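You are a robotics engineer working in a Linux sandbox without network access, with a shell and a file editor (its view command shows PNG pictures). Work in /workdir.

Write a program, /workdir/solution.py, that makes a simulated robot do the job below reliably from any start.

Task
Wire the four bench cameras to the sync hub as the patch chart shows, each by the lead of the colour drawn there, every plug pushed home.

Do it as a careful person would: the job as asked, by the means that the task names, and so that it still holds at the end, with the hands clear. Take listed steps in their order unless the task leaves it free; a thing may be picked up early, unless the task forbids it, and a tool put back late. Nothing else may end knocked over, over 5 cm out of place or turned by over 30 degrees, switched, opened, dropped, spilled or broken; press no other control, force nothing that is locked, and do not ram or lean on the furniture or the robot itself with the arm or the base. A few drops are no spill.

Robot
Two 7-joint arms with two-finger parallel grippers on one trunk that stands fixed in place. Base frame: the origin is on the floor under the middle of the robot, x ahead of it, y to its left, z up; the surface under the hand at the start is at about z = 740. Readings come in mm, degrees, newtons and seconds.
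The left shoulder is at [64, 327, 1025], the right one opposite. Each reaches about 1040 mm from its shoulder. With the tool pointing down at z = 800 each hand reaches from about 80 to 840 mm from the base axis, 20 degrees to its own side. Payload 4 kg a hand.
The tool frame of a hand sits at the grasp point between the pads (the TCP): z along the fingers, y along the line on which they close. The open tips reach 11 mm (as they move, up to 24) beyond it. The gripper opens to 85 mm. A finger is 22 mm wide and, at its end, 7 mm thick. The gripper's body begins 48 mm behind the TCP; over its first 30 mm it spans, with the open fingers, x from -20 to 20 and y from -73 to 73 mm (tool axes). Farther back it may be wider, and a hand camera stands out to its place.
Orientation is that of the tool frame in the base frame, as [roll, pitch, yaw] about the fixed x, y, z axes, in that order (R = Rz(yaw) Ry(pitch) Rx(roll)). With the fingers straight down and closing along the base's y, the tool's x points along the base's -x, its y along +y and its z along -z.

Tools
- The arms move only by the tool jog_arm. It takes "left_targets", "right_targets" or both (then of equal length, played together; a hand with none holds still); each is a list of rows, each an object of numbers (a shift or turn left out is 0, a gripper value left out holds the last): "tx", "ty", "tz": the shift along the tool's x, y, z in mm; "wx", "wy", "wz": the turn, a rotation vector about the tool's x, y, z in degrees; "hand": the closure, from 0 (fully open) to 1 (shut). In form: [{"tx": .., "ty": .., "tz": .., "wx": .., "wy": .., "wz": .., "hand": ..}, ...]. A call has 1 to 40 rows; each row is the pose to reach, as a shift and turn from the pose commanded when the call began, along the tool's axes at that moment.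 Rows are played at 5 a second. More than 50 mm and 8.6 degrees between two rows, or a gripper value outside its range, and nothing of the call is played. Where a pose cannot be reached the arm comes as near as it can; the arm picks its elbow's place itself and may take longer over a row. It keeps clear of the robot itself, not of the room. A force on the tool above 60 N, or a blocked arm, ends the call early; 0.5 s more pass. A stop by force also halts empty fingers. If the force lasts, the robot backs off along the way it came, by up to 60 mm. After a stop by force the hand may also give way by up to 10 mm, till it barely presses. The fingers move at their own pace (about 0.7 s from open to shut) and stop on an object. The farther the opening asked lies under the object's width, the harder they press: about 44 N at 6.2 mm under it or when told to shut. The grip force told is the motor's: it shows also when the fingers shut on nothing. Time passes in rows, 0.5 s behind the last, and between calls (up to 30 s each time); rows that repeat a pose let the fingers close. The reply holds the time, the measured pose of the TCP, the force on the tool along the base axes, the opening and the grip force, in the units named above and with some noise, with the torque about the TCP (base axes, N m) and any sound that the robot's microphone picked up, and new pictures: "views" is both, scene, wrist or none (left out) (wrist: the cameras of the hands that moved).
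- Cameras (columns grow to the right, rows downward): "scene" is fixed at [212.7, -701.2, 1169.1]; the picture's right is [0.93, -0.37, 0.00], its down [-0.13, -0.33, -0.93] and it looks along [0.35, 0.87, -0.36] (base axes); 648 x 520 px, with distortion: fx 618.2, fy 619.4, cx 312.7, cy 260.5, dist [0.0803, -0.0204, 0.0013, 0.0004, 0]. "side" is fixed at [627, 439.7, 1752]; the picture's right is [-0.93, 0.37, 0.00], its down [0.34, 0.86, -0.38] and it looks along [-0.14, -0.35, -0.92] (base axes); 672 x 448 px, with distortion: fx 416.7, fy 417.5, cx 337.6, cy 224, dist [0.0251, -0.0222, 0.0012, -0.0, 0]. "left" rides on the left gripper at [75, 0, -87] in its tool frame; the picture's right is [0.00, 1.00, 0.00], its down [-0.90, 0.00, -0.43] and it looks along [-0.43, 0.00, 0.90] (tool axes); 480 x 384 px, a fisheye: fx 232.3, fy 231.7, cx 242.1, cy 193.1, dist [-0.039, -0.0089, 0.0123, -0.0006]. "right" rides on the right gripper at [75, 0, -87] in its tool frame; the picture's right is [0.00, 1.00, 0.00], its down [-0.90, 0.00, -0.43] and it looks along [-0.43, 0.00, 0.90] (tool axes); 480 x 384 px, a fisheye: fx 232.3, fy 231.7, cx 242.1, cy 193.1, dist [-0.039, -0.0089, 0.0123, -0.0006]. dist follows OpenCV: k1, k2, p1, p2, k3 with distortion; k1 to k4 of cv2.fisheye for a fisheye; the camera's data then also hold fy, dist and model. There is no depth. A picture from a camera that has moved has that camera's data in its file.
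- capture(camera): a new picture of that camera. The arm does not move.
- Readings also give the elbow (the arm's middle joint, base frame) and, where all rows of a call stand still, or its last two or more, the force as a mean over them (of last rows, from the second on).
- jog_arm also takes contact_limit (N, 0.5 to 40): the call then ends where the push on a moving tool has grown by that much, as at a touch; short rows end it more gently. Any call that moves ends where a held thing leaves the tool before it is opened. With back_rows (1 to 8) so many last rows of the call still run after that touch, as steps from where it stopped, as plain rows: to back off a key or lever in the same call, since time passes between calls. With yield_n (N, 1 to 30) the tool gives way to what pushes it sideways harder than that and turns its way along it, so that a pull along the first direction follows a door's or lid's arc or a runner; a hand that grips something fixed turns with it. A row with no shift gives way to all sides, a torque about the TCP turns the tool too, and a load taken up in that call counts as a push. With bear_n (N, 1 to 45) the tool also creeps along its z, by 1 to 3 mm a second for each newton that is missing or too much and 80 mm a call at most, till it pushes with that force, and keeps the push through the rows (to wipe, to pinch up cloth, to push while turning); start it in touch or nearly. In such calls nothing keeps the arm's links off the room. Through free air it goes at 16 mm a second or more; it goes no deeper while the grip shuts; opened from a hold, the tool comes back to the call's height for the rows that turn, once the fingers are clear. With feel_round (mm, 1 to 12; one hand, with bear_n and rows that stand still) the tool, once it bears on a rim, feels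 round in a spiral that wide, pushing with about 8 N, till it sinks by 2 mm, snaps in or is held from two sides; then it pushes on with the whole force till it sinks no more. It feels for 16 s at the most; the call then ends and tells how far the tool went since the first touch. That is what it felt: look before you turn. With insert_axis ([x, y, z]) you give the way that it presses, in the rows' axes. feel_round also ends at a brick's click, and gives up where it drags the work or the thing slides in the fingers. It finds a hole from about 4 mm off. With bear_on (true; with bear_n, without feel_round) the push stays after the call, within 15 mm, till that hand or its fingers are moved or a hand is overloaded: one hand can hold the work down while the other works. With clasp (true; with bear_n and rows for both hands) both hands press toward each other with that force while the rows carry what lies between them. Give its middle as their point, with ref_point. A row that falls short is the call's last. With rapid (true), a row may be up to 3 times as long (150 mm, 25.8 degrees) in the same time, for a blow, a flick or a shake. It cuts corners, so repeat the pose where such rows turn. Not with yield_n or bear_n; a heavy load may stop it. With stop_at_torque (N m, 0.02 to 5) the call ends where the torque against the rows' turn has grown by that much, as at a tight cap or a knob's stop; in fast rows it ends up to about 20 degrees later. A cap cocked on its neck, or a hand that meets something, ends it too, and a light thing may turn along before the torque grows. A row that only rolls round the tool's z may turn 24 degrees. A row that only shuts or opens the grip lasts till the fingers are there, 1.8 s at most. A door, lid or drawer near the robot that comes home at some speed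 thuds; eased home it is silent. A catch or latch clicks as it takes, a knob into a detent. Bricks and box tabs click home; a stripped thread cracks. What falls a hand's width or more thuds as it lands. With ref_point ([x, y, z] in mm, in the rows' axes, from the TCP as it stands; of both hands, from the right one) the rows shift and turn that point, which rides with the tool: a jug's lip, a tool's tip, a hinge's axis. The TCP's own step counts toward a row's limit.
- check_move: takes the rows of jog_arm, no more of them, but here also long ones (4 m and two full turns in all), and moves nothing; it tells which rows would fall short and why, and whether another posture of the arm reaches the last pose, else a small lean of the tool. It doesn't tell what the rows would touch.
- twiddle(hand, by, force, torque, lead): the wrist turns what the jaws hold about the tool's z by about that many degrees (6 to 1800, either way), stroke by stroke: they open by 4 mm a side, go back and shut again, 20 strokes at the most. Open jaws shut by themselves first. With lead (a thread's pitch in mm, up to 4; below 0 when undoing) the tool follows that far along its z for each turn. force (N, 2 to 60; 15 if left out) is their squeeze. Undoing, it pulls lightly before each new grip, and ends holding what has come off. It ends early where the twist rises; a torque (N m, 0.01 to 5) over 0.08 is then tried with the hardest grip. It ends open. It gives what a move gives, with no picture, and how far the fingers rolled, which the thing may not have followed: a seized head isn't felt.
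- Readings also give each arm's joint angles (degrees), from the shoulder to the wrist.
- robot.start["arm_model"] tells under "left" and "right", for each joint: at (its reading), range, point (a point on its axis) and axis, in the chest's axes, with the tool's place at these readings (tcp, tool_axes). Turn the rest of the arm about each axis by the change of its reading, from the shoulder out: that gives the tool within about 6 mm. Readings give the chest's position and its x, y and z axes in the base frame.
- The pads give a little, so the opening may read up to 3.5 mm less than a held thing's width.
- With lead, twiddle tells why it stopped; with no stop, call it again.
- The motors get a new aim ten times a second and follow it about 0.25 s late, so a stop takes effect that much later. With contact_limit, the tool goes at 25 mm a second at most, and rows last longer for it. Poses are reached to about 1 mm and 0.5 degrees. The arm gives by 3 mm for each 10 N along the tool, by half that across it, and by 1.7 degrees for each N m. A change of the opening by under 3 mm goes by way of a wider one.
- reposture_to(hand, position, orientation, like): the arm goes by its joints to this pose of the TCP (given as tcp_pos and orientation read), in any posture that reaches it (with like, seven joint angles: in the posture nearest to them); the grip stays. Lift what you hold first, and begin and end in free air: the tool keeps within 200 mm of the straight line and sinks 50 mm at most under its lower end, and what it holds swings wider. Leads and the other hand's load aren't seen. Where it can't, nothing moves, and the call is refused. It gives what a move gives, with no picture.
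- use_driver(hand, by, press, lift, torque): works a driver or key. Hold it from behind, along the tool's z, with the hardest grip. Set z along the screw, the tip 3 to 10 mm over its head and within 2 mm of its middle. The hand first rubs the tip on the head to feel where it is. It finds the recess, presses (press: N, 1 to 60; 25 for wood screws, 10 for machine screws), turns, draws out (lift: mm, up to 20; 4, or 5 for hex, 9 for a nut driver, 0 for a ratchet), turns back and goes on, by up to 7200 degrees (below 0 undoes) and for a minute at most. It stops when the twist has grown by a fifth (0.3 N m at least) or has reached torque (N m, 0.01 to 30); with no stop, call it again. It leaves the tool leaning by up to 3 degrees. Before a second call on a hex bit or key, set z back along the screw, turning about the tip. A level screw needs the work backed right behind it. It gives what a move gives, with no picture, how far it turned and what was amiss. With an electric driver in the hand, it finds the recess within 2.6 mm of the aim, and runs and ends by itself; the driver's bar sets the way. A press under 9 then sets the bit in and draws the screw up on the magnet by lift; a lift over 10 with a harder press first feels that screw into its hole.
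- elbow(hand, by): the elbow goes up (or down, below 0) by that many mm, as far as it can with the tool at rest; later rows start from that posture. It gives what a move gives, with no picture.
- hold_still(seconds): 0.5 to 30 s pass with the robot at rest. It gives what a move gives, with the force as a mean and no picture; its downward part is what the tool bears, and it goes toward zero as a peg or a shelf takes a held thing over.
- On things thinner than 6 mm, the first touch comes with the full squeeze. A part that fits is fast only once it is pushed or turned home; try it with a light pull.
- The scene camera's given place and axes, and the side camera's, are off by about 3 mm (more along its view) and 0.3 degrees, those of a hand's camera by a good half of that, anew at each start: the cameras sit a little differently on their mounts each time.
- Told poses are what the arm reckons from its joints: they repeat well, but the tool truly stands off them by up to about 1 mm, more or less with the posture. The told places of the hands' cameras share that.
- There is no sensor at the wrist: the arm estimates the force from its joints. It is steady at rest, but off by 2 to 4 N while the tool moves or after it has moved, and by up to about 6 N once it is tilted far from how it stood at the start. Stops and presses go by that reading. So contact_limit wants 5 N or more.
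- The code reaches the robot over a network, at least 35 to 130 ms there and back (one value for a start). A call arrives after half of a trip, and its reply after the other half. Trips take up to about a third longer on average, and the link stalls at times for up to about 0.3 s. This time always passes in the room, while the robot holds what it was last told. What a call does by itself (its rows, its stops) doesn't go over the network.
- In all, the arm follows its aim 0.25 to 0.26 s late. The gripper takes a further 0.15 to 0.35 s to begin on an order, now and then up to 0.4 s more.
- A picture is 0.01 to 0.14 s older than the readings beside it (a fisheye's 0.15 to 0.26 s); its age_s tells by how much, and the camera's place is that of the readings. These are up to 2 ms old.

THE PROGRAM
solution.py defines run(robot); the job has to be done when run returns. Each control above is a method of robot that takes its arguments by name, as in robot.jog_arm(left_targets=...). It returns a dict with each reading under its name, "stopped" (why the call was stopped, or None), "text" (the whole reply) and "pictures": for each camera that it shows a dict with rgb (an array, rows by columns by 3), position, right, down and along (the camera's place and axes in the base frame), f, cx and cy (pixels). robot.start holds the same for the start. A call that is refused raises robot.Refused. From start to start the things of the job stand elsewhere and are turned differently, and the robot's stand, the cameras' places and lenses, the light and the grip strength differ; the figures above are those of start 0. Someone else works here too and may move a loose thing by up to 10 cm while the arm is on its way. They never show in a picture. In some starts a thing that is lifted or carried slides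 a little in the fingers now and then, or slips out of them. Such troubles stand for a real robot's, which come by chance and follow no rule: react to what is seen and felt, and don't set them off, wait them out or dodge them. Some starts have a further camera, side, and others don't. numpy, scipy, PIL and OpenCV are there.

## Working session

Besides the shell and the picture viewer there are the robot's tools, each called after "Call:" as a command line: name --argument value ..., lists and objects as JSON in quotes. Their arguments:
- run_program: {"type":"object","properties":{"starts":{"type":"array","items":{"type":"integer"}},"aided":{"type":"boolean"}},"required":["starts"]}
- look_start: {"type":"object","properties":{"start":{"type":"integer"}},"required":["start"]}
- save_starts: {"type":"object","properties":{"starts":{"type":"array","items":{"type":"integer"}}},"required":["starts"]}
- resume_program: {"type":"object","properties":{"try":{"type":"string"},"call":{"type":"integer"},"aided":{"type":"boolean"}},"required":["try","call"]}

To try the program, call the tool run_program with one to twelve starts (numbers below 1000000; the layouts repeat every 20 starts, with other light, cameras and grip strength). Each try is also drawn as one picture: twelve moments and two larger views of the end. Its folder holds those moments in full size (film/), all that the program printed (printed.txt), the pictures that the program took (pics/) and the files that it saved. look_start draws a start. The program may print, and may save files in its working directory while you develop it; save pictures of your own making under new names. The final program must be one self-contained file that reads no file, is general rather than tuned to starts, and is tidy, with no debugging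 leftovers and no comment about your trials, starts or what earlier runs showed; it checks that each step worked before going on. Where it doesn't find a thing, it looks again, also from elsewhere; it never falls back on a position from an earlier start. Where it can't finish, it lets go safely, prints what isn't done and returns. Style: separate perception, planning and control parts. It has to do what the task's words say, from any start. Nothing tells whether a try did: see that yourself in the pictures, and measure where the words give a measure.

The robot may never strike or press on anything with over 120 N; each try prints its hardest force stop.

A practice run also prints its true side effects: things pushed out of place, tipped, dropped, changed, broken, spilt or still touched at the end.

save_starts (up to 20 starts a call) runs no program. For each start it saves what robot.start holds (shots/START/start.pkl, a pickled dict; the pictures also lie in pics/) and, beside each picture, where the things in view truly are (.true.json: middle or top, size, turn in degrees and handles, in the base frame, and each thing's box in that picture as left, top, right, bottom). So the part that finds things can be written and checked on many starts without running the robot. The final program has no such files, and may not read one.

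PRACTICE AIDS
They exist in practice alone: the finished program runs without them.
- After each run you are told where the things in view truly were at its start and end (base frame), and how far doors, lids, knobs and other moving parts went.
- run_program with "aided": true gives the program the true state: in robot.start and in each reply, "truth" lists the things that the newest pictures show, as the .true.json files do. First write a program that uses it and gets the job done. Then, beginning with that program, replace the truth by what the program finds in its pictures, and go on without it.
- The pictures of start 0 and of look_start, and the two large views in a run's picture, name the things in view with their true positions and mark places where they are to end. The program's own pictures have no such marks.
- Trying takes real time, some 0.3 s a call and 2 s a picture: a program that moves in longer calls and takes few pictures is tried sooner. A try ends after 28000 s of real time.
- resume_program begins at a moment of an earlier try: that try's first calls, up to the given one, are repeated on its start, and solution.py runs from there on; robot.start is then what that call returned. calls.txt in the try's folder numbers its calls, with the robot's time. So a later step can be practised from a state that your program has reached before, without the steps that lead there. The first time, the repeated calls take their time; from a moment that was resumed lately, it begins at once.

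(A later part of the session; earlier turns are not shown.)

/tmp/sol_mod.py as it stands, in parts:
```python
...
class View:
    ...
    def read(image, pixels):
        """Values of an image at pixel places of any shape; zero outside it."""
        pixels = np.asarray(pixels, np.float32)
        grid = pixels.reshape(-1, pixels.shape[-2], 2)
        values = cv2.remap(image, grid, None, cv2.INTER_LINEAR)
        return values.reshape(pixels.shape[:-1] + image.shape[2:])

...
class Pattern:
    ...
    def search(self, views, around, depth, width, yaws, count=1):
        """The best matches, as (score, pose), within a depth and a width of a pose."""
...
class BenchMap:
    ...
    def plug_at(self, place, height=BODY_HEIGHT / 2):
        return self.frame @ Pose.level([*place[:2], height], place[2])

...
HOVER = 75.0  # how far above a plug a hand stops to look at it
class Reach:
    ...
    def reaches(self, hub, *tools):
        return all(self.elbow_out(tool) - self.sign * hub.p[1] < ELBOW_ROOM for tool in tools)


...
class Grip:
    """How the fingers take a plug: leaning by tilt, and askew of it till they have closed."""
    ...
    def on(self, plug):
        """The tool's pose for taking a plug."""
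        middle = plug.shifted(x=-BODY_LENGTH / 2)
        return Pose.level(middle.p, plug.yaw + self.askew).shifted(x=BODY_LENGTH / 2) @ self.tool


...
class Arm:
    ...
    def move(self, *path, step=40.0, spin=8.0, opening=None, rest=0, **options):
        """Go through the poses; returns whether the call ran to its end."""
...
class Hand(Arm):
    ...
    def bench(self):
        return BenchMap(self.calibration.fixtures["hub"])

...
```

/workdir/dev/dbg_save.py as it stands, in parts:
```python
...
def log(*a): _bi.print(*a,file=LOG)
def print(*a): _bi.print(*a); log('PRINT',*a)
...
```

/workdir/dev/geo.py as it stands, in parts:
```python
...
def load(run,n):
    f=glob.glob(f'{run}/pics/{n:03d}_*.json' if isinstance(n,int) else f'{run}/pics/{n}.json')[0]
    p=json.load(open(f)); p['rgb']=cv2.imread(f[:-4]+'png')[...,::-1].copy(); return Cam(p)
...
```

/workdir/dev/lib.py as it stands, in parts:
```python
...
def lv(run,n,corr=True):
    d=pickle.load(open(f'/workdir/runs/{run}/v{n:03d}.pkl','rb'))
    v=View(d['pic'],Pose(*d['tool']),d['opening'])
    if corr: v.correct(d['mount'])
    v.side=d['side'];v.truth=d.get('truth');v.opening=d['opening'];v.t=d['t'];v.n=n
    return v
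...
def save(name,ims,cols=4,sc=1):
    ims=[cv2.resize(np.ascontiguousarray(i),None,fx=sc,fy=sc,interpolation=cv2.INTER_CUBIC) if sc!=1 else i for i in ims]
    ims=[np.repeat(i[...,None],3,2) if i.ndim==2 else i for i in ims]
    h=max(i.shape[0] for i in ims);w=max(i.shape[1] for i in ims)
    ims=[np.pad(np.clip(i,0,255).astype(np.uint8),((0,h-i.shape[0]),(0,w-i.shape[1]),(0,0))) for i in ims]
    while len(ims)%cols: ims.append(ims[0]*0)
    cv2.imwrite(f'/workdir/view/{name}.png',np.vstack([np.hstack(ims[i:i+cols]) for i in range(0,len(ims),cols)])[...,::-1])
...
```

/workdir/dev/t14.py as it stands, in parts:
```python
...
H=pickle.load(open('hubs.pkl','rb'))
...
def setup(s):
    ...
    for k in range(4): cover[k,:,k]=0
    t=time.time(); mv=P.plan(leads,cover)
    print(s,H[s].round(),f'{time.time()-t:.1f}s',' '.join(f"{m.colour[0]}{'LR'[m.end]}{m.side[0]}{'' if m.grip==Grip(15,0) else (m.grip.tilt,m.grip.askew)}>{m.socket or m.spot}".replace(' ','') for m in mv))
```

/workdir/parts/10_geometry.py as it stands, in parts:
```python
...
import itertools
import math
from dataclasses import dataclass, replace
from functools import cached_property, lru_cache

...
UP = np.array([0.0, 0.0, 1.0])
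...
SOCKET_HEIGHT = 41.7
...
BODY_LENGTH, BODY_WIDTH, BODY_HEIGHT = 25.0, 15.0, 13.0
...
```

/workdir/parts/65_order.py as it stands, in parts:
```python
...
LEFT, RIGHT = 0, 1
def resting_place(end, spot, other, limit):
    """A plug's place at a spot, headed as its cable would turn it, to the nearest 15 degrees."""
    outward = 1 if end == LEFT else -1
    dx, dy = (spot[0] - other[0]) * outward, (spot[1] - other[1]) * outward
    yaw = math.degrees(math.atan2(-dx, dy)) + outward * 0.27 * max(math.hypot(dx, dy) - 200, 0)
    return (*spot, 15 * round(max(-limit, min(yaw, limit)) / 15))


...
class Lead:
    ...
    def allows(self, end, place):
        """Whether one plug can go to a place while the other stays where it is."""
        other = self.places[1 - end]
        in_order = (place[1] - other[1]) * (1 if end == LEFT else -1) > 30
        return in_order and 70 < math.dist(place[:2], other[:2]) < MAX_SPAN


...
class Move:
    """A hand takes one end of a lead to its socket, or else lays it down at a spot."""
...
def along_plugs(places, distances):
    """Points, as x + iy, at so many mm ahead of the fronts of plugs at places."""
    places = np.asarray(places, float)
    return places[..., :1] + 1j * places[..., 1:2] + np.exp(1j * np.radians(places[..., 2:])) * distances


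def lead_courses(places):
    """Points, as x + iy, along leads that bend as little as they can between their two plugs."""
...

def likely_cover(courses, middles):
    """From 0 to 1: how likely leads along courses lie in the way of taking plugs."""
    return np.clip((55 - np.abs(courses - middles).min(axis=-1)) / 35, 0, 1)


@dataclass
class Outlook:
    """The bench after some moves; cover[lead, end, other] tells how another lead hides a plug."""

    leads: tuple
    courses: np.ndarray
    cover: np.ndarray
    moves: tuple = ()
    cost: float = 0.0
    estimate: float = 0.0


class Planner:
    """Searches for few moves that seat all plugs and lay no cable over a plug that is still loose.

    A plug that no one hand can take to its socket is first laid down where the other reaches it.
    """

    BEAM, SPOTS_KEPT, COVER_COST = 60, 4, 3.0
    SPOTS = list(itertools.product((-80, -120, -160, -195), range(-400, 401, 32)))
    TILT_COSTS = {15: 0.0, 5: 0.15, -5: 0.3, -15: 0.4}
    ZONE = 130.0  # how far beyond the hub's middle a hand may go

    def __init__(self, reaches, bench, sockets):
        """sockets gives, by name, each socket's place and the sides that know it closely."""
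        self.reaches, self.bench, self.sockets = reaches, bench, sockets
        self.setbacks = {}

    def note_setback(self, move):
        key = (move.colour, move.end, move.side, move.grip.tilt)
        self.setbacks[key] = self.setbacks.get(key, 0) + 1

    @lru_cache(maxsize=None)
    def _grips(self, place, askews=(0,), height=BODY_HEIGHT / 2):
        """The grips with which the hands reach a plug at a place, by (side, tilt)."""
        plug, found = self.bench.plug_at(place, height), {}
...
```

View /workdir/view/s0.png

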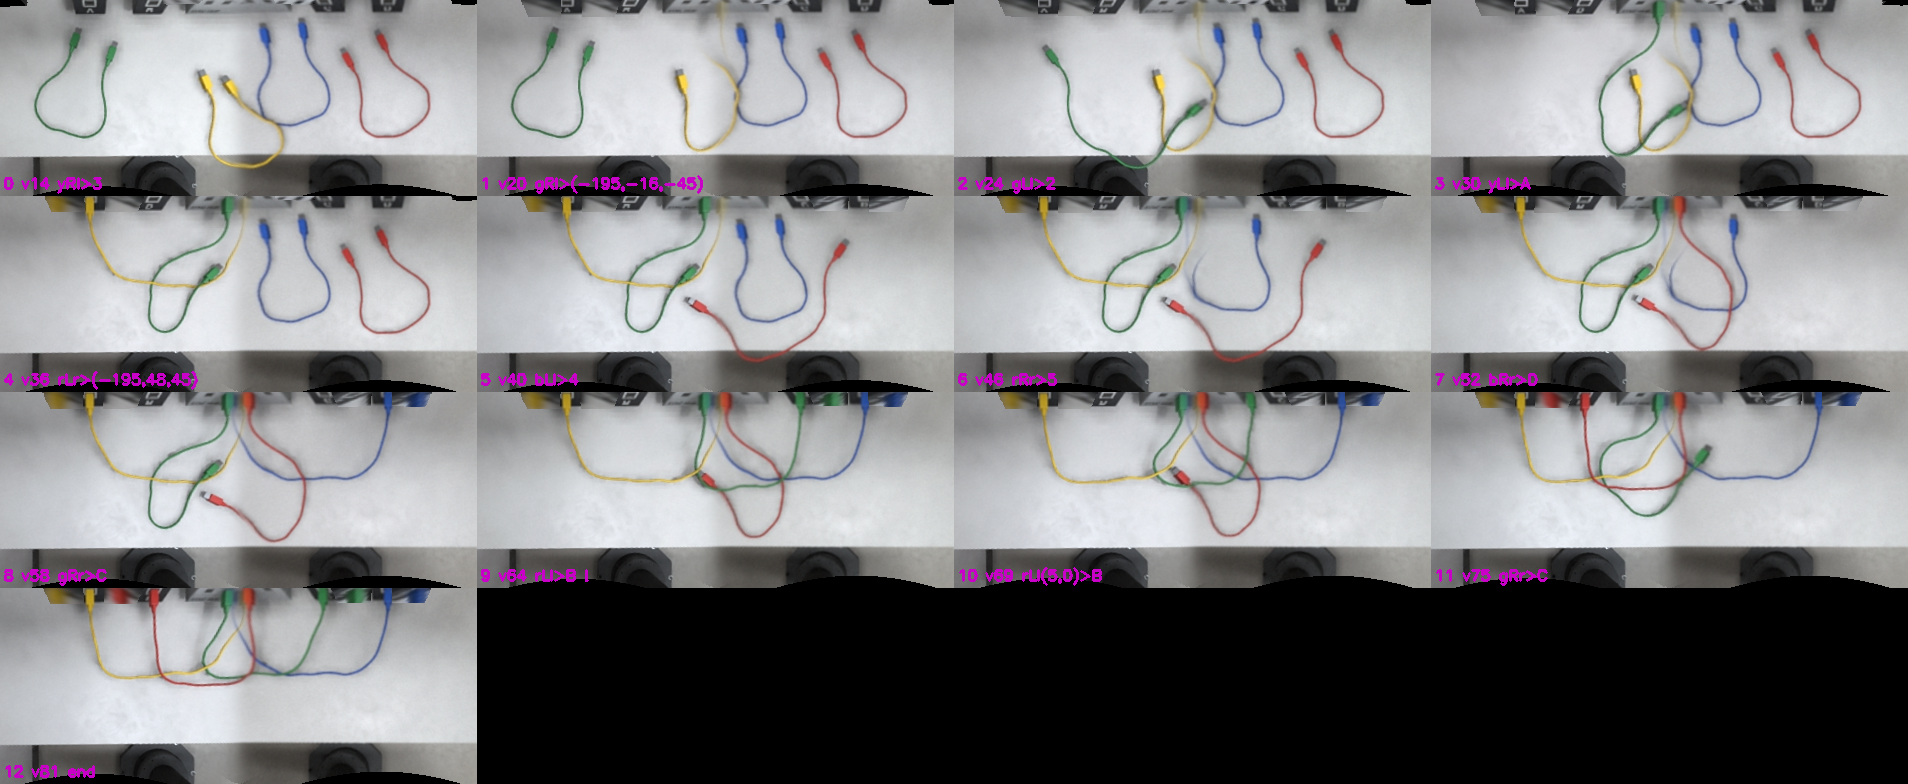

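View /workdir/view/s16.png

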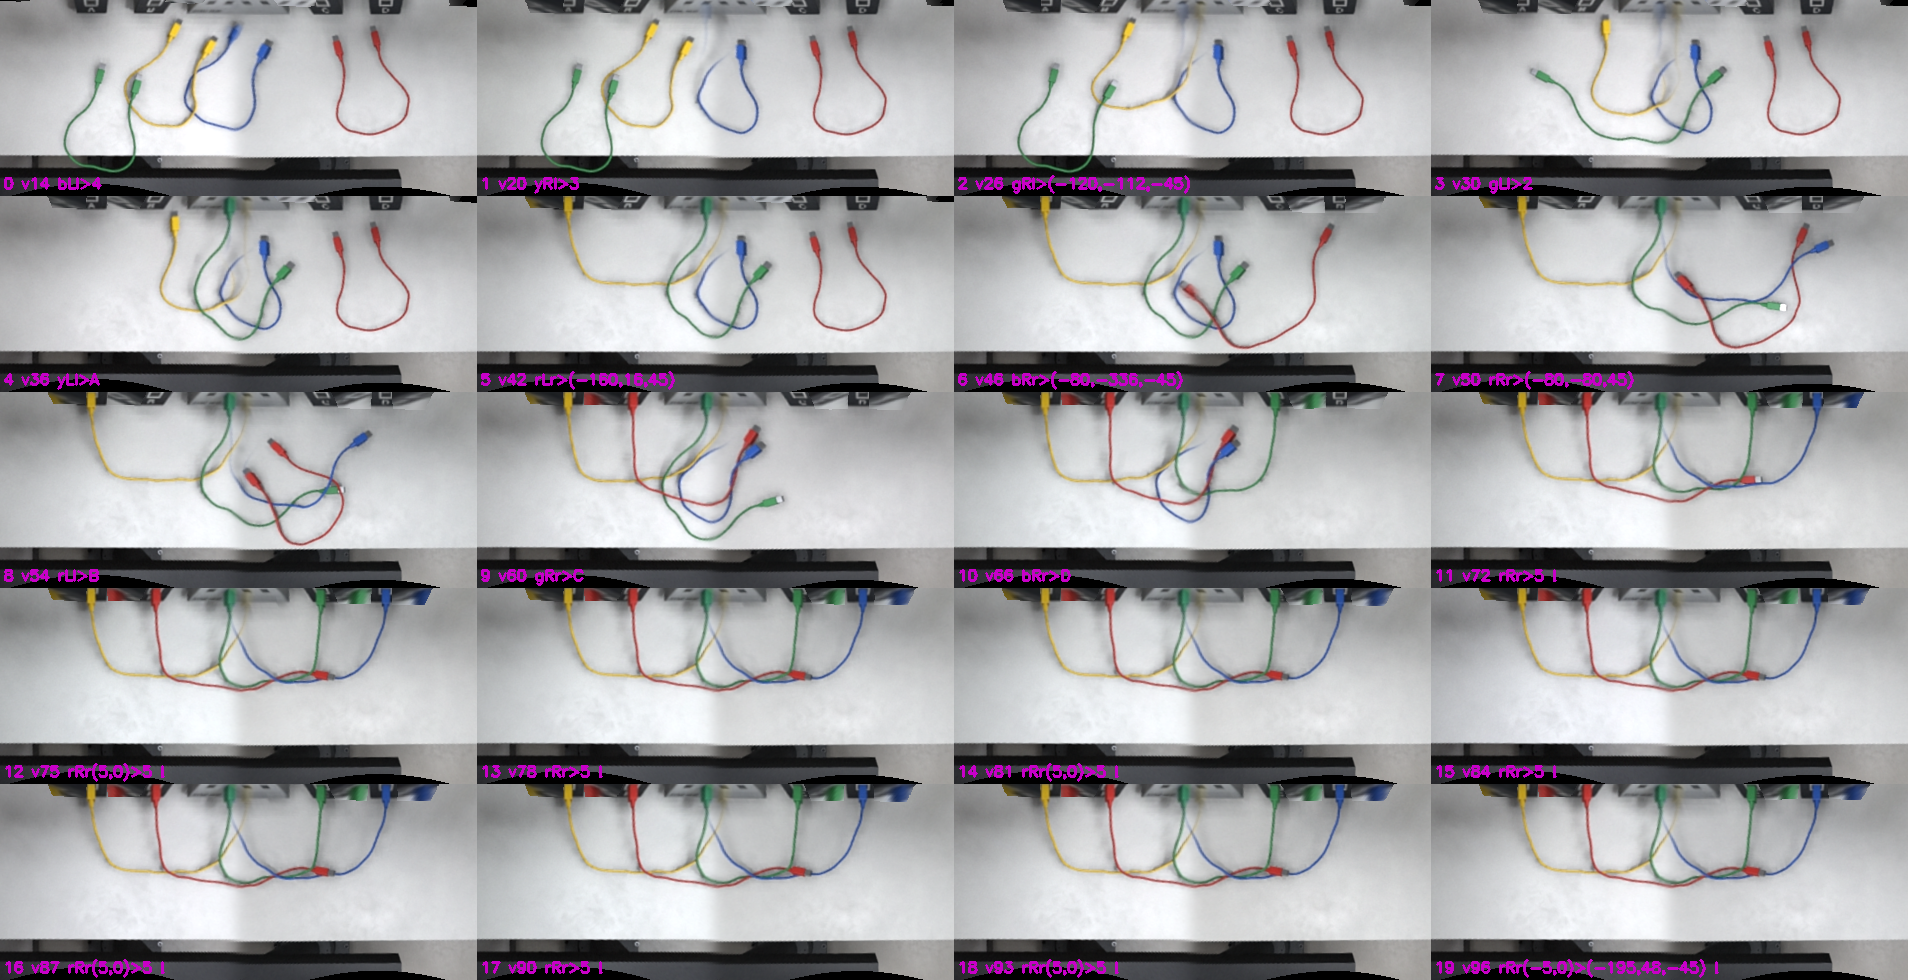

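```bash
cd /workdir/dev && cat > t19.py <<'E'
from lib import *
ims=[lv('010_start0',n).rgb[::-1,::-1] for n in (66,67,68)]+[lv('010_start16',n).rgb[::-1,::-1] for n in (74,77,80)]
save('a',ims,3,1.3)
E
python3 t19.py; sed -e 's/stops so far.*//' ../runs/010_start0/log.txt | awk '/look 64 /,/look 70 /' | cut -c1-210
```

```text
   look 64 left
   look 65 right
SCENE y:*|* r:-145,29,51|* g:*|* b:*|* cover ['rL<y0.1', 'rL<g0.6']
PLAN rLl>B
   #196 l 275.2 11 [502.4  93.5 842.9] 50.9 F [-0.8  0.8  0.1] w 25.7 E [273, 178, 1354] j [37, 38, -1, 94, 21, 49, 78]
   look 66 left
   #198 l 276.4 2 [499.8  95.3 790.6] 50.0 F [-1.   0.6  0.6] w 25.7 E [292, 160, 1332] j [37, 43, 0, 97, 23, 41, 75]
   #199 l 277.9 3 [499.1  95.2 768.5] 49.9 F [-0.7 -0.2  1.6] w 25.7 E [301, 150, 1320] j [38, 46, 1, 98, 24, 38, 74] contact_limit
   #200 l 279.7 3 [499.4  94.6 770.5] 50.0 F [-1.9 -0.5  3.9] w 15.2 E [300, 151, 1321] j [38, 45, 1, 98, 24, 39, 74]
   look 67 left
   advance red 0.9
   #202 l 280.9 3 [499.   95.6 820.2] 50.0 F [-0.6  0.5 -2.1] w 15.2 E [278, 170, 1347] j [37, 40, 0, 96, 21, 45, 78]
   #203 l 284.0 12 [604.3 267.4 811.7] -0.4 F [-1.9 -5.5  0.7] w 15.2 E [335, 369, 1341] j [-7, 42, -22, 100, 34, 29, 145] heard: pop
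   look 68 left
   advance red -6.4
PRINT Setback: the red plug has slid in the fingers.
   #205 l 286.9 11 [504.5  94.6 784.6] 51.6 F [-1.3  1.2 -0.6] w 15.2 E [294, 152, 1326] j [38, 44, 2, 96, 21, 41, 75]
   #206 l 288.0 3 [502.1  93.2 770.5] 51.1 F [-0.5  2.4  0.8] w 15.2 E [299, 146, 1319] j [39, 46, 2, 97, 22, 39, 75] contact_limit
   #207 l 290.0 3 [502.1  93.3 770.5] 51.1 F [-0.5  2.   0.2] w 20.1 E [299, 146, 1319] j [39, 46, 2, 97, 22, 39, 75]
   #208 l 292.0 7 [483.   70.6 840.5] 51.1 F [ 0.6  1.1 -1.1] w 19.5 E [263, 163, 1354] j [41, 39, 0, 94, 20, 49, 75]
   #209 l 294.2 7 [464.8  47.1 911. ] 51.1 F [ 0.6  1.2 -1.4] w 19.5 E [232, 178, 1378] j [43, 33, -2, 89, 18, 61, 75]
   #210 l 297.1 11 [ 534.7  380.9 1023.6] -0.1 F [-0.4 -0.3 -0.5] w 19.5 E [241, 487, 1371] j [-39, 35, -59, 78, 30, 82, 161]
   look 69 left
   look 70 right
```

View /workdir/view/a.png

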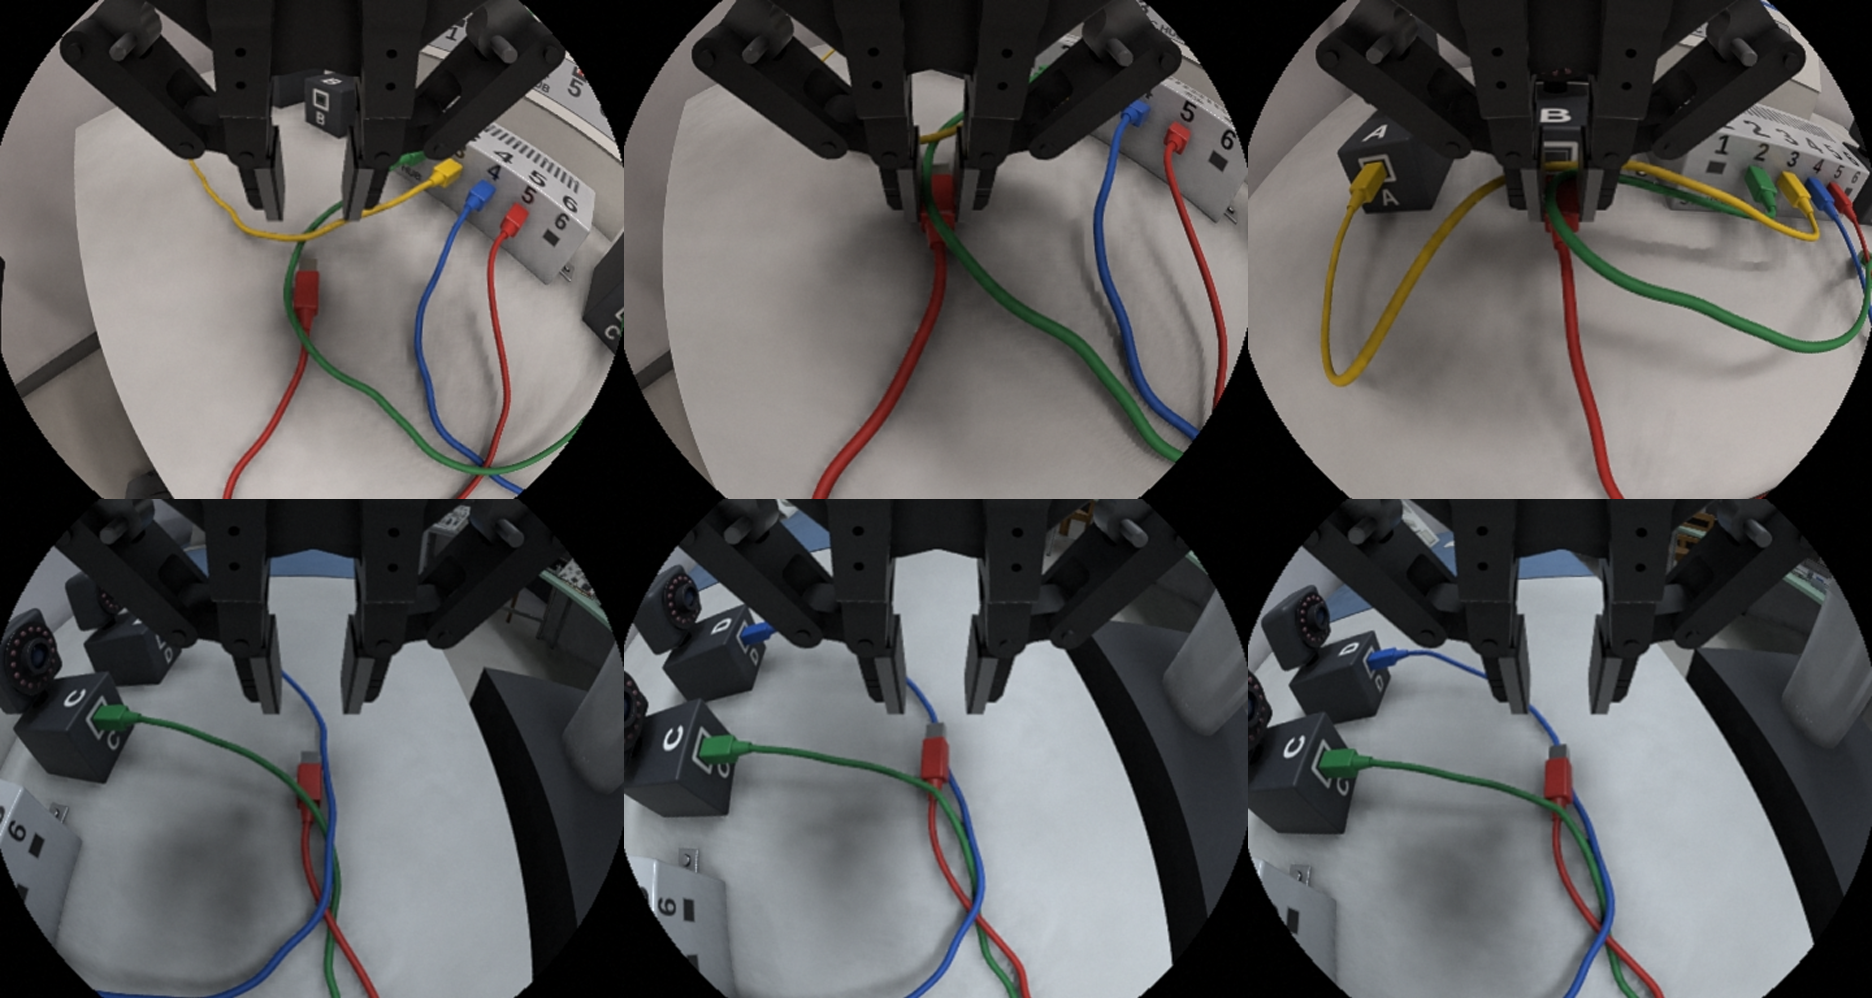

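```bash
cd /workdir/dev && python3 - <<'E'
import pickle,re
st=pickle.load(open('../shots/16/start.pkl','rb'))
print(st['arm_model']['right']['range'])
prev=None
for l in open('../runs/010_start16/log.txt'):
    m=re.search(r'#(\d+) (\w) [\d.]+ (\d+) \[(.*?)\] (\S+) F.*E (\[.*?\]) j (\[.*?\])',l)
    if m and m[2]=='r':
        j=eval(m[7])
        if 100<int(m[1])<330 and (float(m[4].split()[2])>1000 or j[1]<0): print(m[1],m[4],m[5],m[6],j)
E
```

```text
[[-175.0, 175.0], [-126.0, 126.0], [-175.0, 175.0], [2.0, 145.0], [-175.0, 175.0], [-117.0, 117.0], [-175.0, 175.0]]
133  383.2 -418.7 1025.1 -0.1 [129, -606, 1335] [-73, 43, -103, 103, 42, 89, 145]
147  382.4 -418.7 1026.6 -0.2 [138, -615, 1325] [-72, 45, -105, 103, 43, 91, 142]
161  381.8 -418.3 1026.2 -0.7 [110, -572, 1365] [-75, 37, -97, 103, 37, 84, 151]
198  383.1 -418.9 1026.2 -0.4 [94, -525, 1396] [-77, 29, -89, 103, 30, 78, 161]
217  382.1 -418.7 1026.4 -0.6 [92, -530, 1394] [-78, 30, -91, 103, 30, 78, 160]
229  382.4 -419.1 1026.  -0.4 [95, -538, 1389] [-77, 31, -92, 103, 31, 79, 158]
235  382.2 -419.5 1026.1 -0.7 [88, -504, 1407] [-77, 26, -86, 103, 26, 76, 164]
241  381.5 -419.4 1025.9 -0.6 [87, -501, 1408] [-77, 25, -85, 103, 26, 76, 165]
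247  382.2 -418.6 1026.4 -0.7 [84, -470, 1421] [-76, 21, -79, 103, 21, 74, 171]
253  381.6 -418.8 1026.2 -0.7 [82, -451, 1427] [-75, 18, -75, 103, 18, 73, 174]
259  382.  -420.  1025.4 -0.5 [83, -452, 1427] [-74, 18, -74, 103, 18, 73, 175]
265  381.5 -420.1 1025.6 -0.5 [83, -450, 1428] [-74, 18, -74, 103, 18, 72, 175]
271  383.  -419.4 1026.7 -0.5 [83, -449, 1428] [-74, 18, -74, 103, 18, 73, 175]
277  382.1 -418.7 1026.8 -0.6 [83, -449, 1428] [-74, 18, -74, 103, 18, 73, 175]
283  381.5 -418.9 1026.1 -0.7 [82, -449, 1428] [-75, 18, -74, 103, 18, 73, 175]
297  380.9 -418.5 1027.6 -0.6 [89, -514, 1402] [-77, 27, -88, 103, 28, 78, 162]
311  381.7 -419.3 1025.5 -0.5 [118, -591, 1350] [100, -40, 76, 106, 39, 86, 148]
314  359.  -185.2  843.1 -20.3 [281, -386, 1379] [162, -34, 119, 129, 52, 44, 80]
316  356.5 -183.9  790.5 -19.5 [324, -361, 1351] [170, -40, 129, 132, 66, 37, 68]
317  356.3 -183.4  769.2 -19.4 [353, -369, 1325] [169, -45, 128, 133, 76, 39, 59]
318  356.5 -183.4  769.1 -19.4 [353, -369, 1325] [169, -45, 128, 133, 76, 39, 59]
320  355.9 -182.9  820.4 -19.4 [313, -393, 1355] [163, -39, 118, 131, 62, 44, 71]
321  457.4 -429.4  810.3 -0.3 [234, -611, 1285] [119, -53, 111, 118, 66, 53, 136]
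323  473.4 -429.   805.1 0.2 [247, -612, 1275] [121, -54, 112, 116, 66, 54, 136]
324  472.6 -429.8  804.2 0.2 [245, -615, 1274] [120, -55, 112, 116, 66, 54, 137]
325  485.3 -429.7  804.9 -0.4 [257, -611, 1269] [123, -55, 112, 113, 66, 56, 137]
326  490.9 -430.   805.3 -0.2 [263, -612, 1263] [124, -56, 112, 111, 64, 58, 139]
327  492.  -430.5  804.5 -0.2 [264, -612, 1262] [124, -56, 112, 110, 65, 58, 139]
328  461.9 -429.9  874.9 -0.2 [212, -603, 1307] [117, -49, 103, 112, 55, 63, 143]
```

```bash
cd /workdir && cp -r parts /tmp/parts_v1 && python3 - <<'E'
import re
p='parts/65_order.py'; s=open(p).read()
i=s.index('def likely_cover'); 
new='''def likely_cover(courses, middles):
    """From 0 to 1: how likely leads along courses lie in the way of taking plugs."""
    return np.clip((55 - np.abs(courses - middles).min(axis=-1)) / 35, 0, 1)


def interleaving(first, second):
    """1 or -1 where the plugs of two leads alternate along the bench, by which lead begins; else 0."""
    (a, b), (c, d) = (np.asarray(places)[..., 1].T for places in (first, second))
    return 1 * ((a > c) & (c > b) & (b > d)) - 1 * ((c > a) & (a > d) & (d > b))


@dataclass
class Outlook:
    """The bench after some moves.

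    cover[lead, end, other] tells how another lead hides a plug; stack holds the colours of the
    leads that were moved, the latest first, which is how they lie on one another.
    """

    leads: tuple
    courses: np.ndarray
    cover: np.ndarray
    stack: tuple
    moves: tuple = ()
    cost: float = 0.0
    estimate: float = 0.0

    def above(self, lead):
        """The indices of the leads that were moved later than a lead."""
        later = list(itertools.takewhile(lambda colour: colour != lead.colour, self.stack))
        return [index for index, other in enumerate(self.leads) if other.colour in later]


def stacked(colour, stack):
    return (colour, *(other for other in stack if other != colour))


class Planner:
    """Searches for few moves that seat all plugs without burying, dragging or hooking a lead.

    A plug that no one hand can take to its socket is first laid down where the other reaches it,
    and one that lies where another lead is to run is first moved aside.
    """

    BEAM, SPOTS_KEPT = 80, 4
    SPOTS = list(itertools.product((-70, -110, -150, -190, -230), range(-416, 417, 32)))
    TILT_COSTS = {15: 0.0, 5: 0.15, -5: 0.3, -15: 0.4}
    COVER_COST, DRAG_COST, HOOK_COST, WAY_COST = 3.0, 2.0, 1.5, 1 / 600
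    ZONE = 130.0  # how far beyond the hub's middle a hand may go

    def __init__(self, reaches, bench, sockets):
        """sockets gives, by name, each socket's place and the sides that know it closely."""
        self.reaches, self.bench, self.sockets = reaches, bench, sockets
        self.setbacks = Counter()
        self.stack = ()

    def note(self, move, failed):
        self.stack = stacked(move.colour, self.stack)
        self.setbacks[move.colour, move.end, move.side, move.grip.tilt] += failed

    @lru_cache(maxsize=None)
    def _grips(self, place, askews=(0,), height=BODY_HEIGHT / 2):
        """The grips with which the hands reach a plug at a place, by (side, tilt)."""
        plug, found = self.bench.plug_at(place, height), {}
        for (side, reach), tilt, askew in itertools.product(self.reaches.items(), self.TILT_COSTS, askews):
            if (side, tilt) in found or reach.sign * place[1] < -self.ZONE or (tilt < 0 and place[0] > -70):
                continue
            grip = Grip(tilt, askew * reach.sign)
            if reach.reaches(self.bench.frame, grip.on(plug), grip.on(plug).moved(HOVER * UP)):
                found[side, tilt] = grip
        return found

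    @lru_cache(maxsize=None)
    def _ways(self, start, spot=None, socket=None):
        """The sides and grips that take a plug from a place to a spot or into a socket."""
        if socket:
            place, sides = self.sockets[socket]
            ends = [way for way in self._grips(place, height=SOCKET_HEIGHT) if way[0] in sides]
        else:
            ends = self._grips(spot)
        return [(side, grip) for (side, tilt), grip in self._grips(start, (0, 10, 20, -20)).items()
                if (side, tilt) in ends]

    def _goals(self, lead):
        return [self.sockets[name][0] for name in lead.sockets]

    @lru_cache(maxsize=None)
    def _cost_left(self, lead):
        """About what it takes to seat the rest of a lead, were no other lead in the way."""
        loose, goals = [end for end in (LEFT, RIGHT) if not lead.seated[end]], self._goals(lead)
        direct = [end for end in loose if self._ways(lead.places[end], socket=lead.sockets[end])]
        ready = len(loose) < 2 or any(lead.allows(end, goals[end]) for end in direct)
        way = sum(math.dist(lead.places[end][:2], goals[end][:2]) for end in loose)
        return len(loose) + 1.4 * max(len(loose) - len(direct), not ready) + self.WAY_COST * way

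    def _options(self, lead, end):
        """Each move of one plug, with the lead after it, its length and its own cost."""
        def way_cost(way):
            side, grip = way
            setbacks = self.setbacks[lead.colour, end, side, grip.tilt]
            return self.TILT_COSTS[grip.tilt] + 0.01 * abs(grip.askew) + 0.4 * setbacks

        targets = [(self._goals(lead)[end], lead.sockets[end])]
        targets += [(resting_place(end, spot, lead.places[1 - end], 45), None) for spot in self.SPOTS]
        options = []
        for place, socket in targets:
            spot = None if socket else place
            allowed = lead.allows(end, place) or (socket and lead.seated[1 - end])
            ways = self._ways(lead.places[end], spot, socket) if allowed else []
            if ways:
                way, after = min(ways, key=way_cost), lead.after(end, place, bool(socket))
                length = math.dist(lead.places[end][:2], place[:2])
                span = math.dist(*(place[:2] for place in after.places))
                cost = 1 + way_cost(way) + self.WAY_COST * length + max(span - 320, 0) / 200
                options.append((Move(lead.colour, end, *way, spot, socket), after, length, cost))
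        return options

    def _hooked(self, lead, places, other):
        """Whether a lead at places alternates with another the other way round than it will at last."""
        now = interleaving(places, other.places)
        return (now != 0) & (now != interleaving(self._goals(lead), self._goals(other)))

    def _snag_costs(self, outlook, index, afters, lengths):
        """The cost of drawing a lead out from under others, and of fixing it across them."""
        lead, costs = outlook.leads[index], np.zeros(len(afters))
        for k in outlook.above(lead):
            other = outlook.leads[k]
            costs += self.HOOK_COST * self._hooked(lead, lead.places, other)
            if not all(other.seated) and np.abs(outlook.courses[index, :, None] - outlook.courses[k]).min() < 14:
                costs += self.DRAG_COST * np.minimum(np.array(lengths) / 200, 1)
        if all(afters[0].seated):
            costs[0] += self.HOOK_COST * sum(self._hooked(lead, afters[0].places, other)
                                             for other in outlook.leads if other is not lead)
        return costs

    def _followers(self, outlook, index, end, options, courses):
        """The outlooks after the most promising moves of one plug."""
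        moves, afters, lengths, costs = zip(*options)
        middles = along_plugs([lead.places for lead in outlook.leads], -BODY_LENGTH / 2)
        moved = along_plugs([after.places[end] for after in afters], -BODY_LENGTH / 2)
        cover = np.repeat(outlook.cover[None], len(moves), axis=0)
        cover[:, :, :, index] = likely_cover(courses[:, None, None], middles)
        cover[:, index, end] = 0.5 * likely_cover(outlook.courses, moved[:, None])
        cover[:, index, :, index] = 0
        seated = np.repeat([[lead.seated for lead in outlook.leads]], len(moves), axis=0)
        seated[:, index] = [after.seated for after in afters]
        cover[seated] = 0

        overhang = np.maximum(-300 - courses.real.min(axis=1), 0) / 100
        costs = (outlook.cost + np.array(costs) + overhang + self._snag_costs(outlook, index, afters, lengths)
                 + self.COVER_COST * outlook.cover[index, end].max())
        others = sum(self._cost_left(lead) for k, lead in enumerate(outlook.leads) if k != index)
        lasting = np.where(seated.all(axis=2), 1.0, 0.4)[:, None, None]
        estimates = (costs + list(map(self._cost_left, afters)) + others
                     + self.COVER_COST * (cover * lasting).max(axis=3).sum(axis=(1, 2)))
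        stack = stacked(moves[0].colour, outlook.stack)
        for k in {0, *np.argsort(estimates)[:self.SPOTS_KEPT]}:
            leads, all_courses = list(outlook.leads), outlook.courses.copy()
            leads[index], all_courses[index] = afters[k], courses[k]
            yield Outlook(tuple(leads), all_courses, cover[k], stack, outlook.moves + (moves[k],),
                          costs[k], estimates[k])

    def _varied(self, outlooks):
        """The most promising outlooks, with only a few that have moved the same plugs."""
        groups = {}
        for outlook in sorted(outlooks, key=lambda o: o.estimate):
            group = groups.setdefault(frozenset((m.colour, m.end, m.socket) for m in outlook.moves), {})
            if len(group) < 3:
                group.setdefault(outlook.leads, outlook)
        kept = [outlook for group in groups.values() for outlook in group.values()]
        return sorted(kept, key=lambda o: o.estimate)[:self.BEAM]

    def plan(self, leads, courses, cover):
        """The moves of the best plan found, which may stop short of the whole job."""
        @lru_cache(maxsize=None)
        def options(lead, end):
            found = self._options(lead, end)
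            return found and (found, lead_courses([after.places for _, after, _, _ in found]))

        def progress(outlook):
            return -sum(sum(lead.seated) for lead in outlook.leads), outlook.cost

        best = Outlook(tuple(leads), courses, cover, self.stack)
        beam = [best]
        for _ in range(4 * len(leads)):
            followers = [follower for outlook in beam for index, lead in enumerate(outlook.leads)
                         for end in (LEFT, RIGHT) if not lead.seated[end] and options(lead, end)
                         for follower in self._followers(outlook, index, end, *options(lead, end))]
            best = min([best] + followers, key=progress)
            bound = best.cost if all(all(lead.seated) for lead in best.leads) else np.inf
            beam = self._varied([f for f in followers if f.estimate < bound])
        self.best = best
        return best.moves
'''
open(p,'w').write(s[:i]+new)
p='parts/10_geometry.py'; s=open(p).read()
s=s.replace('import math\n','import math\nfrom collections import Counter\n'); open(p,'w').write(s)
p='dev/t14.py'; s=open(p).read()
s=s.replace("mv=P.plan(leads,cover)","mv=P.plan(leads,C,cover)").replace("f'{time.time()-t:.1f}s'","f'{time.time()-t:.1f}s {P.best.cost:.1f}'")
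open(p,'w').write(s)
E
cd dev && python3 t14.py
```

```text
0 [659.  78.] 3.3s 16.0 yRl>3 bLl>4 rLr>(-70,64,45) rRr>5 rLl>B bRr>D gRl>(-230,0,-45) gLl>2 yLl>A gRr>C
1 [560.  78.] 3.4s 17.4 yRl>3 bLl>4 rLr>(-190,96,45) rRr>5 rLl>B bRr>D gLl>(-110,352,45) gRl>(-230,0,-45) yLl>A gLl>2 gRr>C
2 [608. -21.] 3.4s 16.1 bLl>4 yRl>3 gRl>(-70,-64,-45) gLl>2 gRr>C yLl>A rLr>(-70,96,45) rRr>5 rLl>B bRr>D
3 [560. -20.] 3.6s 17.8 yRl>3 yLl>(-70,128,30) rLr>(-150,32,45) rRr>5 rLl>B bRr>D gRl>(-70,0,-45) gLl>2 gRr>C yLl>A bLl>4
4 [510.  79.] 3.5s 17.1 bLl>4 yRl>3 gRl>(-70,-64,-45) gLl>2 gRr>C yLl>A rLr>(-110,0,45) rRr>5 rLl>B bRr>D
5 [510. -71.] 3.2s 18.0 yLl>(-70,192,0) yRl>3 gRl>(-70,0,-45) gLl>2 gRr>C yLl>A rLr(5,0)>(-230,0,45) bRr>D bLl>4 rRr(5,0)>5 rLl>B
6 [559. -20.] 3.6s 18.0 yRl>(-110,64,-30) gRl>(-230,0,-45) yLl>A yRl>3 bLl>4 gLl>2 gRr>C rLr>(-230,0,45) bRr>D rRr(15,-10)>5 rLl>B
7 [560. -25.] 3.0s 16.7 yLl>A yRl>3 bLl>4 rLr>(-110,0,45) rRr>5 gRl>(-190,-64,-45) gLl>2 rLl>B bRr>(-70,-192,-15) bRr>D gRr>C
8 [608. -22.] 3.2s 17.6 yRl>3 yLl>(-70,192,15) gRl>(-110,-96,-45) gLl>2 gRr>C yLl>A bLl>4 rLr(15,-10)>(-70,0,45) rRr>5 rLl>B bRr>D
9 [707.  28.] 3.8s 19.4 yRl>3 yLl>(-70,192,15) bLl>4 bRr>(-70,-128,-30) rLr>(-70,96,30) rRr>5 gRl>(-70,0,-45) gLl>2 gRr>C yLl>(-70,192,15) yLl>A rLl>B bRr>D
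10 [657.  28.] 3.0s 17.1 bLl>4 bRl>(-110,-128,-45) yRl>3 gRl>(-70,-64,-45) gLl>2 gRr>C yLl>A rLr>(-190,32,45) rRr>5 rLl>B bRr>D
11 [706.  28.] 3.5s 16.1 yRl>3 bLl>4 rLr>(-110,64,45) rRr>5 rLl>B gRl>(-70,0,-15) gLl>2 gRr>C bRr>D yLl>A
12 [659.  28.] 3.3s 17.6 yLl>(-70,128,-15) yRl>(-70,0,0) yRl>3 bLl>4 rLr>(-70,64,45) rRr>5 rLl>B bRr>D gRl>(-190,-96,-45) gLl>2 gRr>C yLl>A
13 [658.  78.] 3.4s 17.7 bRr>D yRl>3 gRl>(-110,0,-30) gLl>2 rLr>(-70,-192,15) rLr>(-190,64,45) gRr>C yLl>A bLl>4 rRr>5 rLl>B
14 [508. -72.] 3.1s 12.6 bLl>4 rLr(5,0)>(-70,32,45) rRr>5 gLl>(-70,384,0) yLl>A rLl>B bRr>D yRl>3
15 [558. -21.] 3.4s 19.4 bRr>(-70,-160,-15) yRl>3 bLl>4 rLr>(-70,96,45) rRr>5 rLl>(-70,128,15) bRr>(-70,-160,-30) bRr>D gRl>(-150,-32,-45) gLl>2 yLl>(-70,224,30) yLl>A gRr>C rLl>B
16 [ 507. -121.] 2.9s 16.6 bLl>4 bRl>(-70,-128,-30) yRl>3 rLr>(-70,64,45) rRr>5 rLl>B gRl>(-70,0,-15) gLl>2 gRr>C yLl>A bRr>D
17 [610. -71.] 3.6s 18.2 bLl>4 bRl>(-70,-128,-30) yRl>3 rLr>(-70,96,45) rRr>5 rLl>B gRl>(-70,0,-45) gLl>2 gRr>C yLl>A bRr>D
18 [708.  27.] 3.6s 16.8 yLl>A yRl>(-70,96,-30) bLl>4 yRl>3 gRl>(-150,0,-45) gLl>2 gRr>C rLr>(-110,0,30) rRr>5 rLl>B bRr>D
19 [658. -70.] 3.6s 21.5 yRl>3 rLr>(-70,96,45) bLl>(-70,-64,-15) bLl>4 rLl>(-70,96,45) rRr>5 bRr>(-110,-160,-45) bRr>D rLl>(-70,128,15) gRl>(-110,0,-45) gLl>2 gRr>C yLl>A rLl>B
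```

```bash
cd /workdir/dev && cat > t20.py <<'E'
from t14 import *
for s in range(20):
    P,leads=setup(s)
    print(s,H[s].round(),*[f"{l.colour[0]}{l.places}".replace(' ','') for l in leads])
P,leads=setup(14)
g=leads[2]
for e in (0,1): print(P._grips(g.places[e],(0,10,20,-20)))
for s in (14,16,4,7,0,9):
  P,leads=setup(s)
  print(s,H[s].round())
  for x in (-70,-110,-150,-190,-230):
    print(x,''.join({0:' .',1:' l',2:' r',3:' B'}[sum({'left':1,'right':2}[k] for k in {w[0] for w in P._grips((x,y,-45))})] for y in range(416,-417,-32)),'|',''.join({0:' .',1:' l',2:' r',3:' B'}[sum({'left':1,'right':2}[k] for k in {w[0] for w in P._grips((x,y,45))})] for y in range(416,-417,-32)))
E
python3 t20.py
```

```text
0 [659.  78.] r((-88,-221,28),(-50,-291,28)) y((-132,77,23),(-143,28,35)) g((-44,340,-21),(-72,265,-21)) b((-37,-53,11),(-27,-132,7))
1 [560.  78.] r((-44,-205,-20),(-75,-280,-22)) y((-73,73,23),(-44,-1,20)) g((-48,375,0),(-48,295,0)) b((-35,-65,-9),(-62,-149,-12))
2 [608. -21.] r((-168,-216,15),(-147,-293,15)) y((-68,130,28),(-30,59,28)) g((-122,328,-16),(-144,251,-16)) b((-107,-31,-1),(-109,-111,-1))
3 [560. -20.] r((-123,-236,12),(-107,-314,12)) y((-94,69,22),(-65,-7,21)) g((-51,350,-34),(-96,284,-34)) b((-65,-85,13),(-45,-162,14))
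4 [510.  79.] r((-39,-291,-8),(-50,-370,-8)) y((-88,172,6),(-79,92,6)) g((-117,304,14),(-97,222,17)) b((-118,-33,15),(-98,-110,15))
5 [510. -71.] r((-98,-255,-16),(-122,-332,-19)) y((-80,90,23),(-49,16,23)) g((-64,355,10),(-50,276,10)) b((-89,-39,4),(-49,-127,1))
6 [559. -20.] r((-121,-228,-24),(-143,-324,-28)) y((-69,130,25),(-35,57,25)) g((-117,363,6),(-108,283,6)) b((-147,1,28),(-120,-74,26))
7 [560. -25.] r((-86,-296,20),(-59,-371,20)) y((-114,111,7),(-104,32,7)) g((-58,247,0),(-58,167,0)) b((-69,-99,11),(-54,-177,11))
8 [608. -22.] r((-56,-306,33),(-11,-373,33)) y((-43,89,-4),(-48,9,-4)) g((-111,287,-36),(-158,222,-36)) b((-62,-34,19),(-36,-110,19))
9 [707.  28.] r((-83,-189,-25),(-116,-261,-26)) y((-106,78,-16),(-128,1,-16)) g((-40,344,7),(-31,265,7)) b((-93,-57,11),(-82,-138,12))
10 [657.  28.] r((-86,-267,4),(-80,-347,4)) y((-40,185,-3),(-44,104,-4)) g((-141,318,-7),(-150,239,-7)) b((-119,-17,-31),(-151,-85,-30))
11 [706.  28.] r((-73,-225,19),(-48,-301,19)) y((-75,145,-4),(-81,66,-4)) g((-130,310,-32),(-173,243,-32)) b((-51,-41,21),(-23,-116,21))
12 [659.  28.] r((-63,-217,-18),(-88,-293,-18)) y((-132,62,22),(-96,-13,23)) g((-156,307,8),(-145,227,8)) b((-98,-74,7),(-96,-153,6))
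13 [658.  78.] r((-54,-189,10),(-40,-268,10)) y((-118,93,25),(-84,20,25)) g((-82,273,-28),(-119,202,-28)) b((-37,-44,-25),(-72,-116,-25))
14 [508. -72.] r((-85,-211,18),(-42,-289,11)) y((-68,190,11),(-48,108,9)) g((-81,326,7),(-78,247,6)) b((-50,-53,6),(-43,-133,1))
15 [558. -21.] r((-62,-221,19),(-36,-297,19)) y((-78,192,14),(-59,114,13)) g((-116,348,-10),(-130,269,-10)) b((-52,-79,-27),(-88,-150,-27))
16 [ 507. -121.] r((-58,-208,14),(-38,-286,14)) y((-24,134,-27),(-59,61,-31)) g((-117,289,-16),(-139,214,-16)) b((-27,6,-28),(-65,-65,-28))
17 [610. -71.] r((-62,-205,-30),(-111,-277,-33)) y((-82,153,-4),(-88,73,-4)) g((-37,365,-25),(-71,292,-25)) b((-128,-7,25),(-94,-77,24))
18 [708.  27.] r((-104,-226,7),(-94,-306,7)) y((-146,119,35),(-102,52,30)) g((-47,254,6),(-38,175,6)) b((-65,-26,-14),(-85,-104,-14))
19 [658. -70.] r((-37,-210,-36),(-83,-276,-36)) y((-36,200,-15),(-56,123,-15)) g((-52,387,-6),(-61,307,-6)) b((-94,-60,-3),(-99,-140,-3))
{('left', 15): Grip(tilt=15, askew=0), ('left', 5): Grip(tilt=5, askew=0), ('left', -5): Grip(tilt=-5, askew=0), ('left', -15): Grip(tilt=-15, askew=0)}
{('left', 15): Grip(tilt=15, askew=0), ('left', 5): Grip(tilt=5, askew=0), ('left', -5): Grip(tilt=-5, askew=0), ('left', -15): Grip(tilt=-15, askew=0)}
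14 [508. -72.]
-70  . . l l l l l l l B B B B B B B B B r r r r r r r r r |  l l l l l l l l l B B B B B B B B B r r r r r r . . .
-110  . . l l l l l l l B B B B B B B B B r r r r r r r r r |  l l l l l l l l l B B B B B B B B B r r r r r r . . .
-150  . l l l l l l l l B B B B B B B B B r r r r r r r r r |  l l l l l l l l l B B B B B B B B B r r r r r r . . .
-190  . l l l l l l l l B B B B B B B B B r r r r r r r r r |  l l l l l l l l l B B B B B B B B B r r r r r r r . .
-230  . l l l l l l l l B B B B B B B B B r . . r r r r r r |  l l . l l l l l l B B B B B B B B B r r r r . . r . .
16 [ 507. -121.]
-70  . . l l l l l l l B B B B B B B B B r r r r r r r r r |  l l l l l l l l l B B B B B B B B B r r r r r . . . .
-110  . . l l l l l l l B B B B B B B B B r r r r r r r r r |  l l l l l l l l l B B B B B B B B B r r r r r r . . .
-150  . l l l l l l l l B B B B B B B B B r r r r r r r r r |  l l l l l l l l l B B B B B B B B B r r r r r r . . .
-190  . l l l l l l l l B B B B B B B B B r r r r r r r r r |  l l l l l l l l l B B B B B B B B B r r r r r r . . .
-230  l l l l l l l l l B B B B B B B B l . . r r r r r r r |  . . l l l l l l l B B B B B B B B B r r . . . r . . .
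4 [510.  79.]
-70  . . . l l l l l l B B B B B B B B B r r r r r r r r r |  l l l l l l l l l B B B B B B B B B r r r r r r r . .
-110  . . . l l l l l l B B B B B B B B B r r r r r r r r r |  l l l l l l l l l B B B B B B B B B r r r r r r r . .
-150  . . . l l l l l l B B B B B B B B B r r r r r r r r r |  l l l l l l l l l B B B B B B B B B r r r r r r r r .
-190  . . l l l l l l l B B B B B B B B B r r r r r r r r r |  l l l l l l l l l B B B B B B B B B r r r r r r r r .
-230  . . l l l l l l l B B B B B B B B B r r r r r r r r r |  l l l l l l l l l B B B B B B B B B r r r r r r r r .
7 [560. -25.]
-70  . . . l l l l l l B B B B B B B B B r r r r r r r r r |  l l l l l l l l l B B B B B B B B B r r r r r r . . .
-110  . . . l l l l l l B B B B B B B B B r r r r r r r r r |  l l l l l l l l l B B B B B B B B B r r r r r r . . .
-150  . . l l l l l l l B B B B B B B B B r r r r r r r r r |  l l l l l l l l l B B B B B B B B B r r r r r r . . .
-190  . . l l l l l l l B B B B B B B B B r r r r r r r r r |  l l l l l l l l l B B B B B B B B B r r r r r r r . .
-230  . . l l l l l l l B B B B B B B B B r r r r r r r r r |  l l l l l l l l l B B B B B B B B B r r r r r r r . .
0 [659.  78.]
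-70  . . . . . . . l l l l l B B B B B B r r r r r r r r r |  l l l l l l l l l B B B B B B B B B r r r r . . . . .
-110  . . . . . . l l l l l B B B B B B B r r r r r r r r r |  l l l l l l l l l B B B B B B B B B r r r r r r . . .
-150  . . . . . l l l l B B B B B B B B B r r r r r r r r r |  l l l l l l l l l B B B B B B B B B r r r r r r . . .
-190  . . . . l l l l l B B B B B B B B B r r r r r r r r r |  l l l l l l l l l B B B B B B B B B r r r r r r . . .
-230  . . . l l l l l l B B B B B B B B B r r r r r r r r r |  l l l l l l l l l B B B B B B B B B r r r r r r r . .
9 [707.  28.]
-70  . . . . . . . l l l l l B B B B B B r r r r r r r r r |  l l l l l l l l l B B B B B B B B r r r . . . . . . .
-110  . . . . . . l l l l l B B B B B B B r r r r r r r r r |  l l l l l l l l l B B B B B B B B B r r r . . . . . .
-150  . . . . . l l l l B B B B B B B B B r r r r r r r r r |  l l l l l l l l l B B B B B B B B B r r r r r . . . .
-190  . . . . l l l l l B B B B B B B B B r r r r r r r r r |  l l l l l l l l l B B B B B B B B B r r r r r r . . .
-230  . . . l l l l l l B B B B B B B B B r r r r r r r r r |  l l l l l l l l l B B B B B B B B B r r r r r r . . .
```

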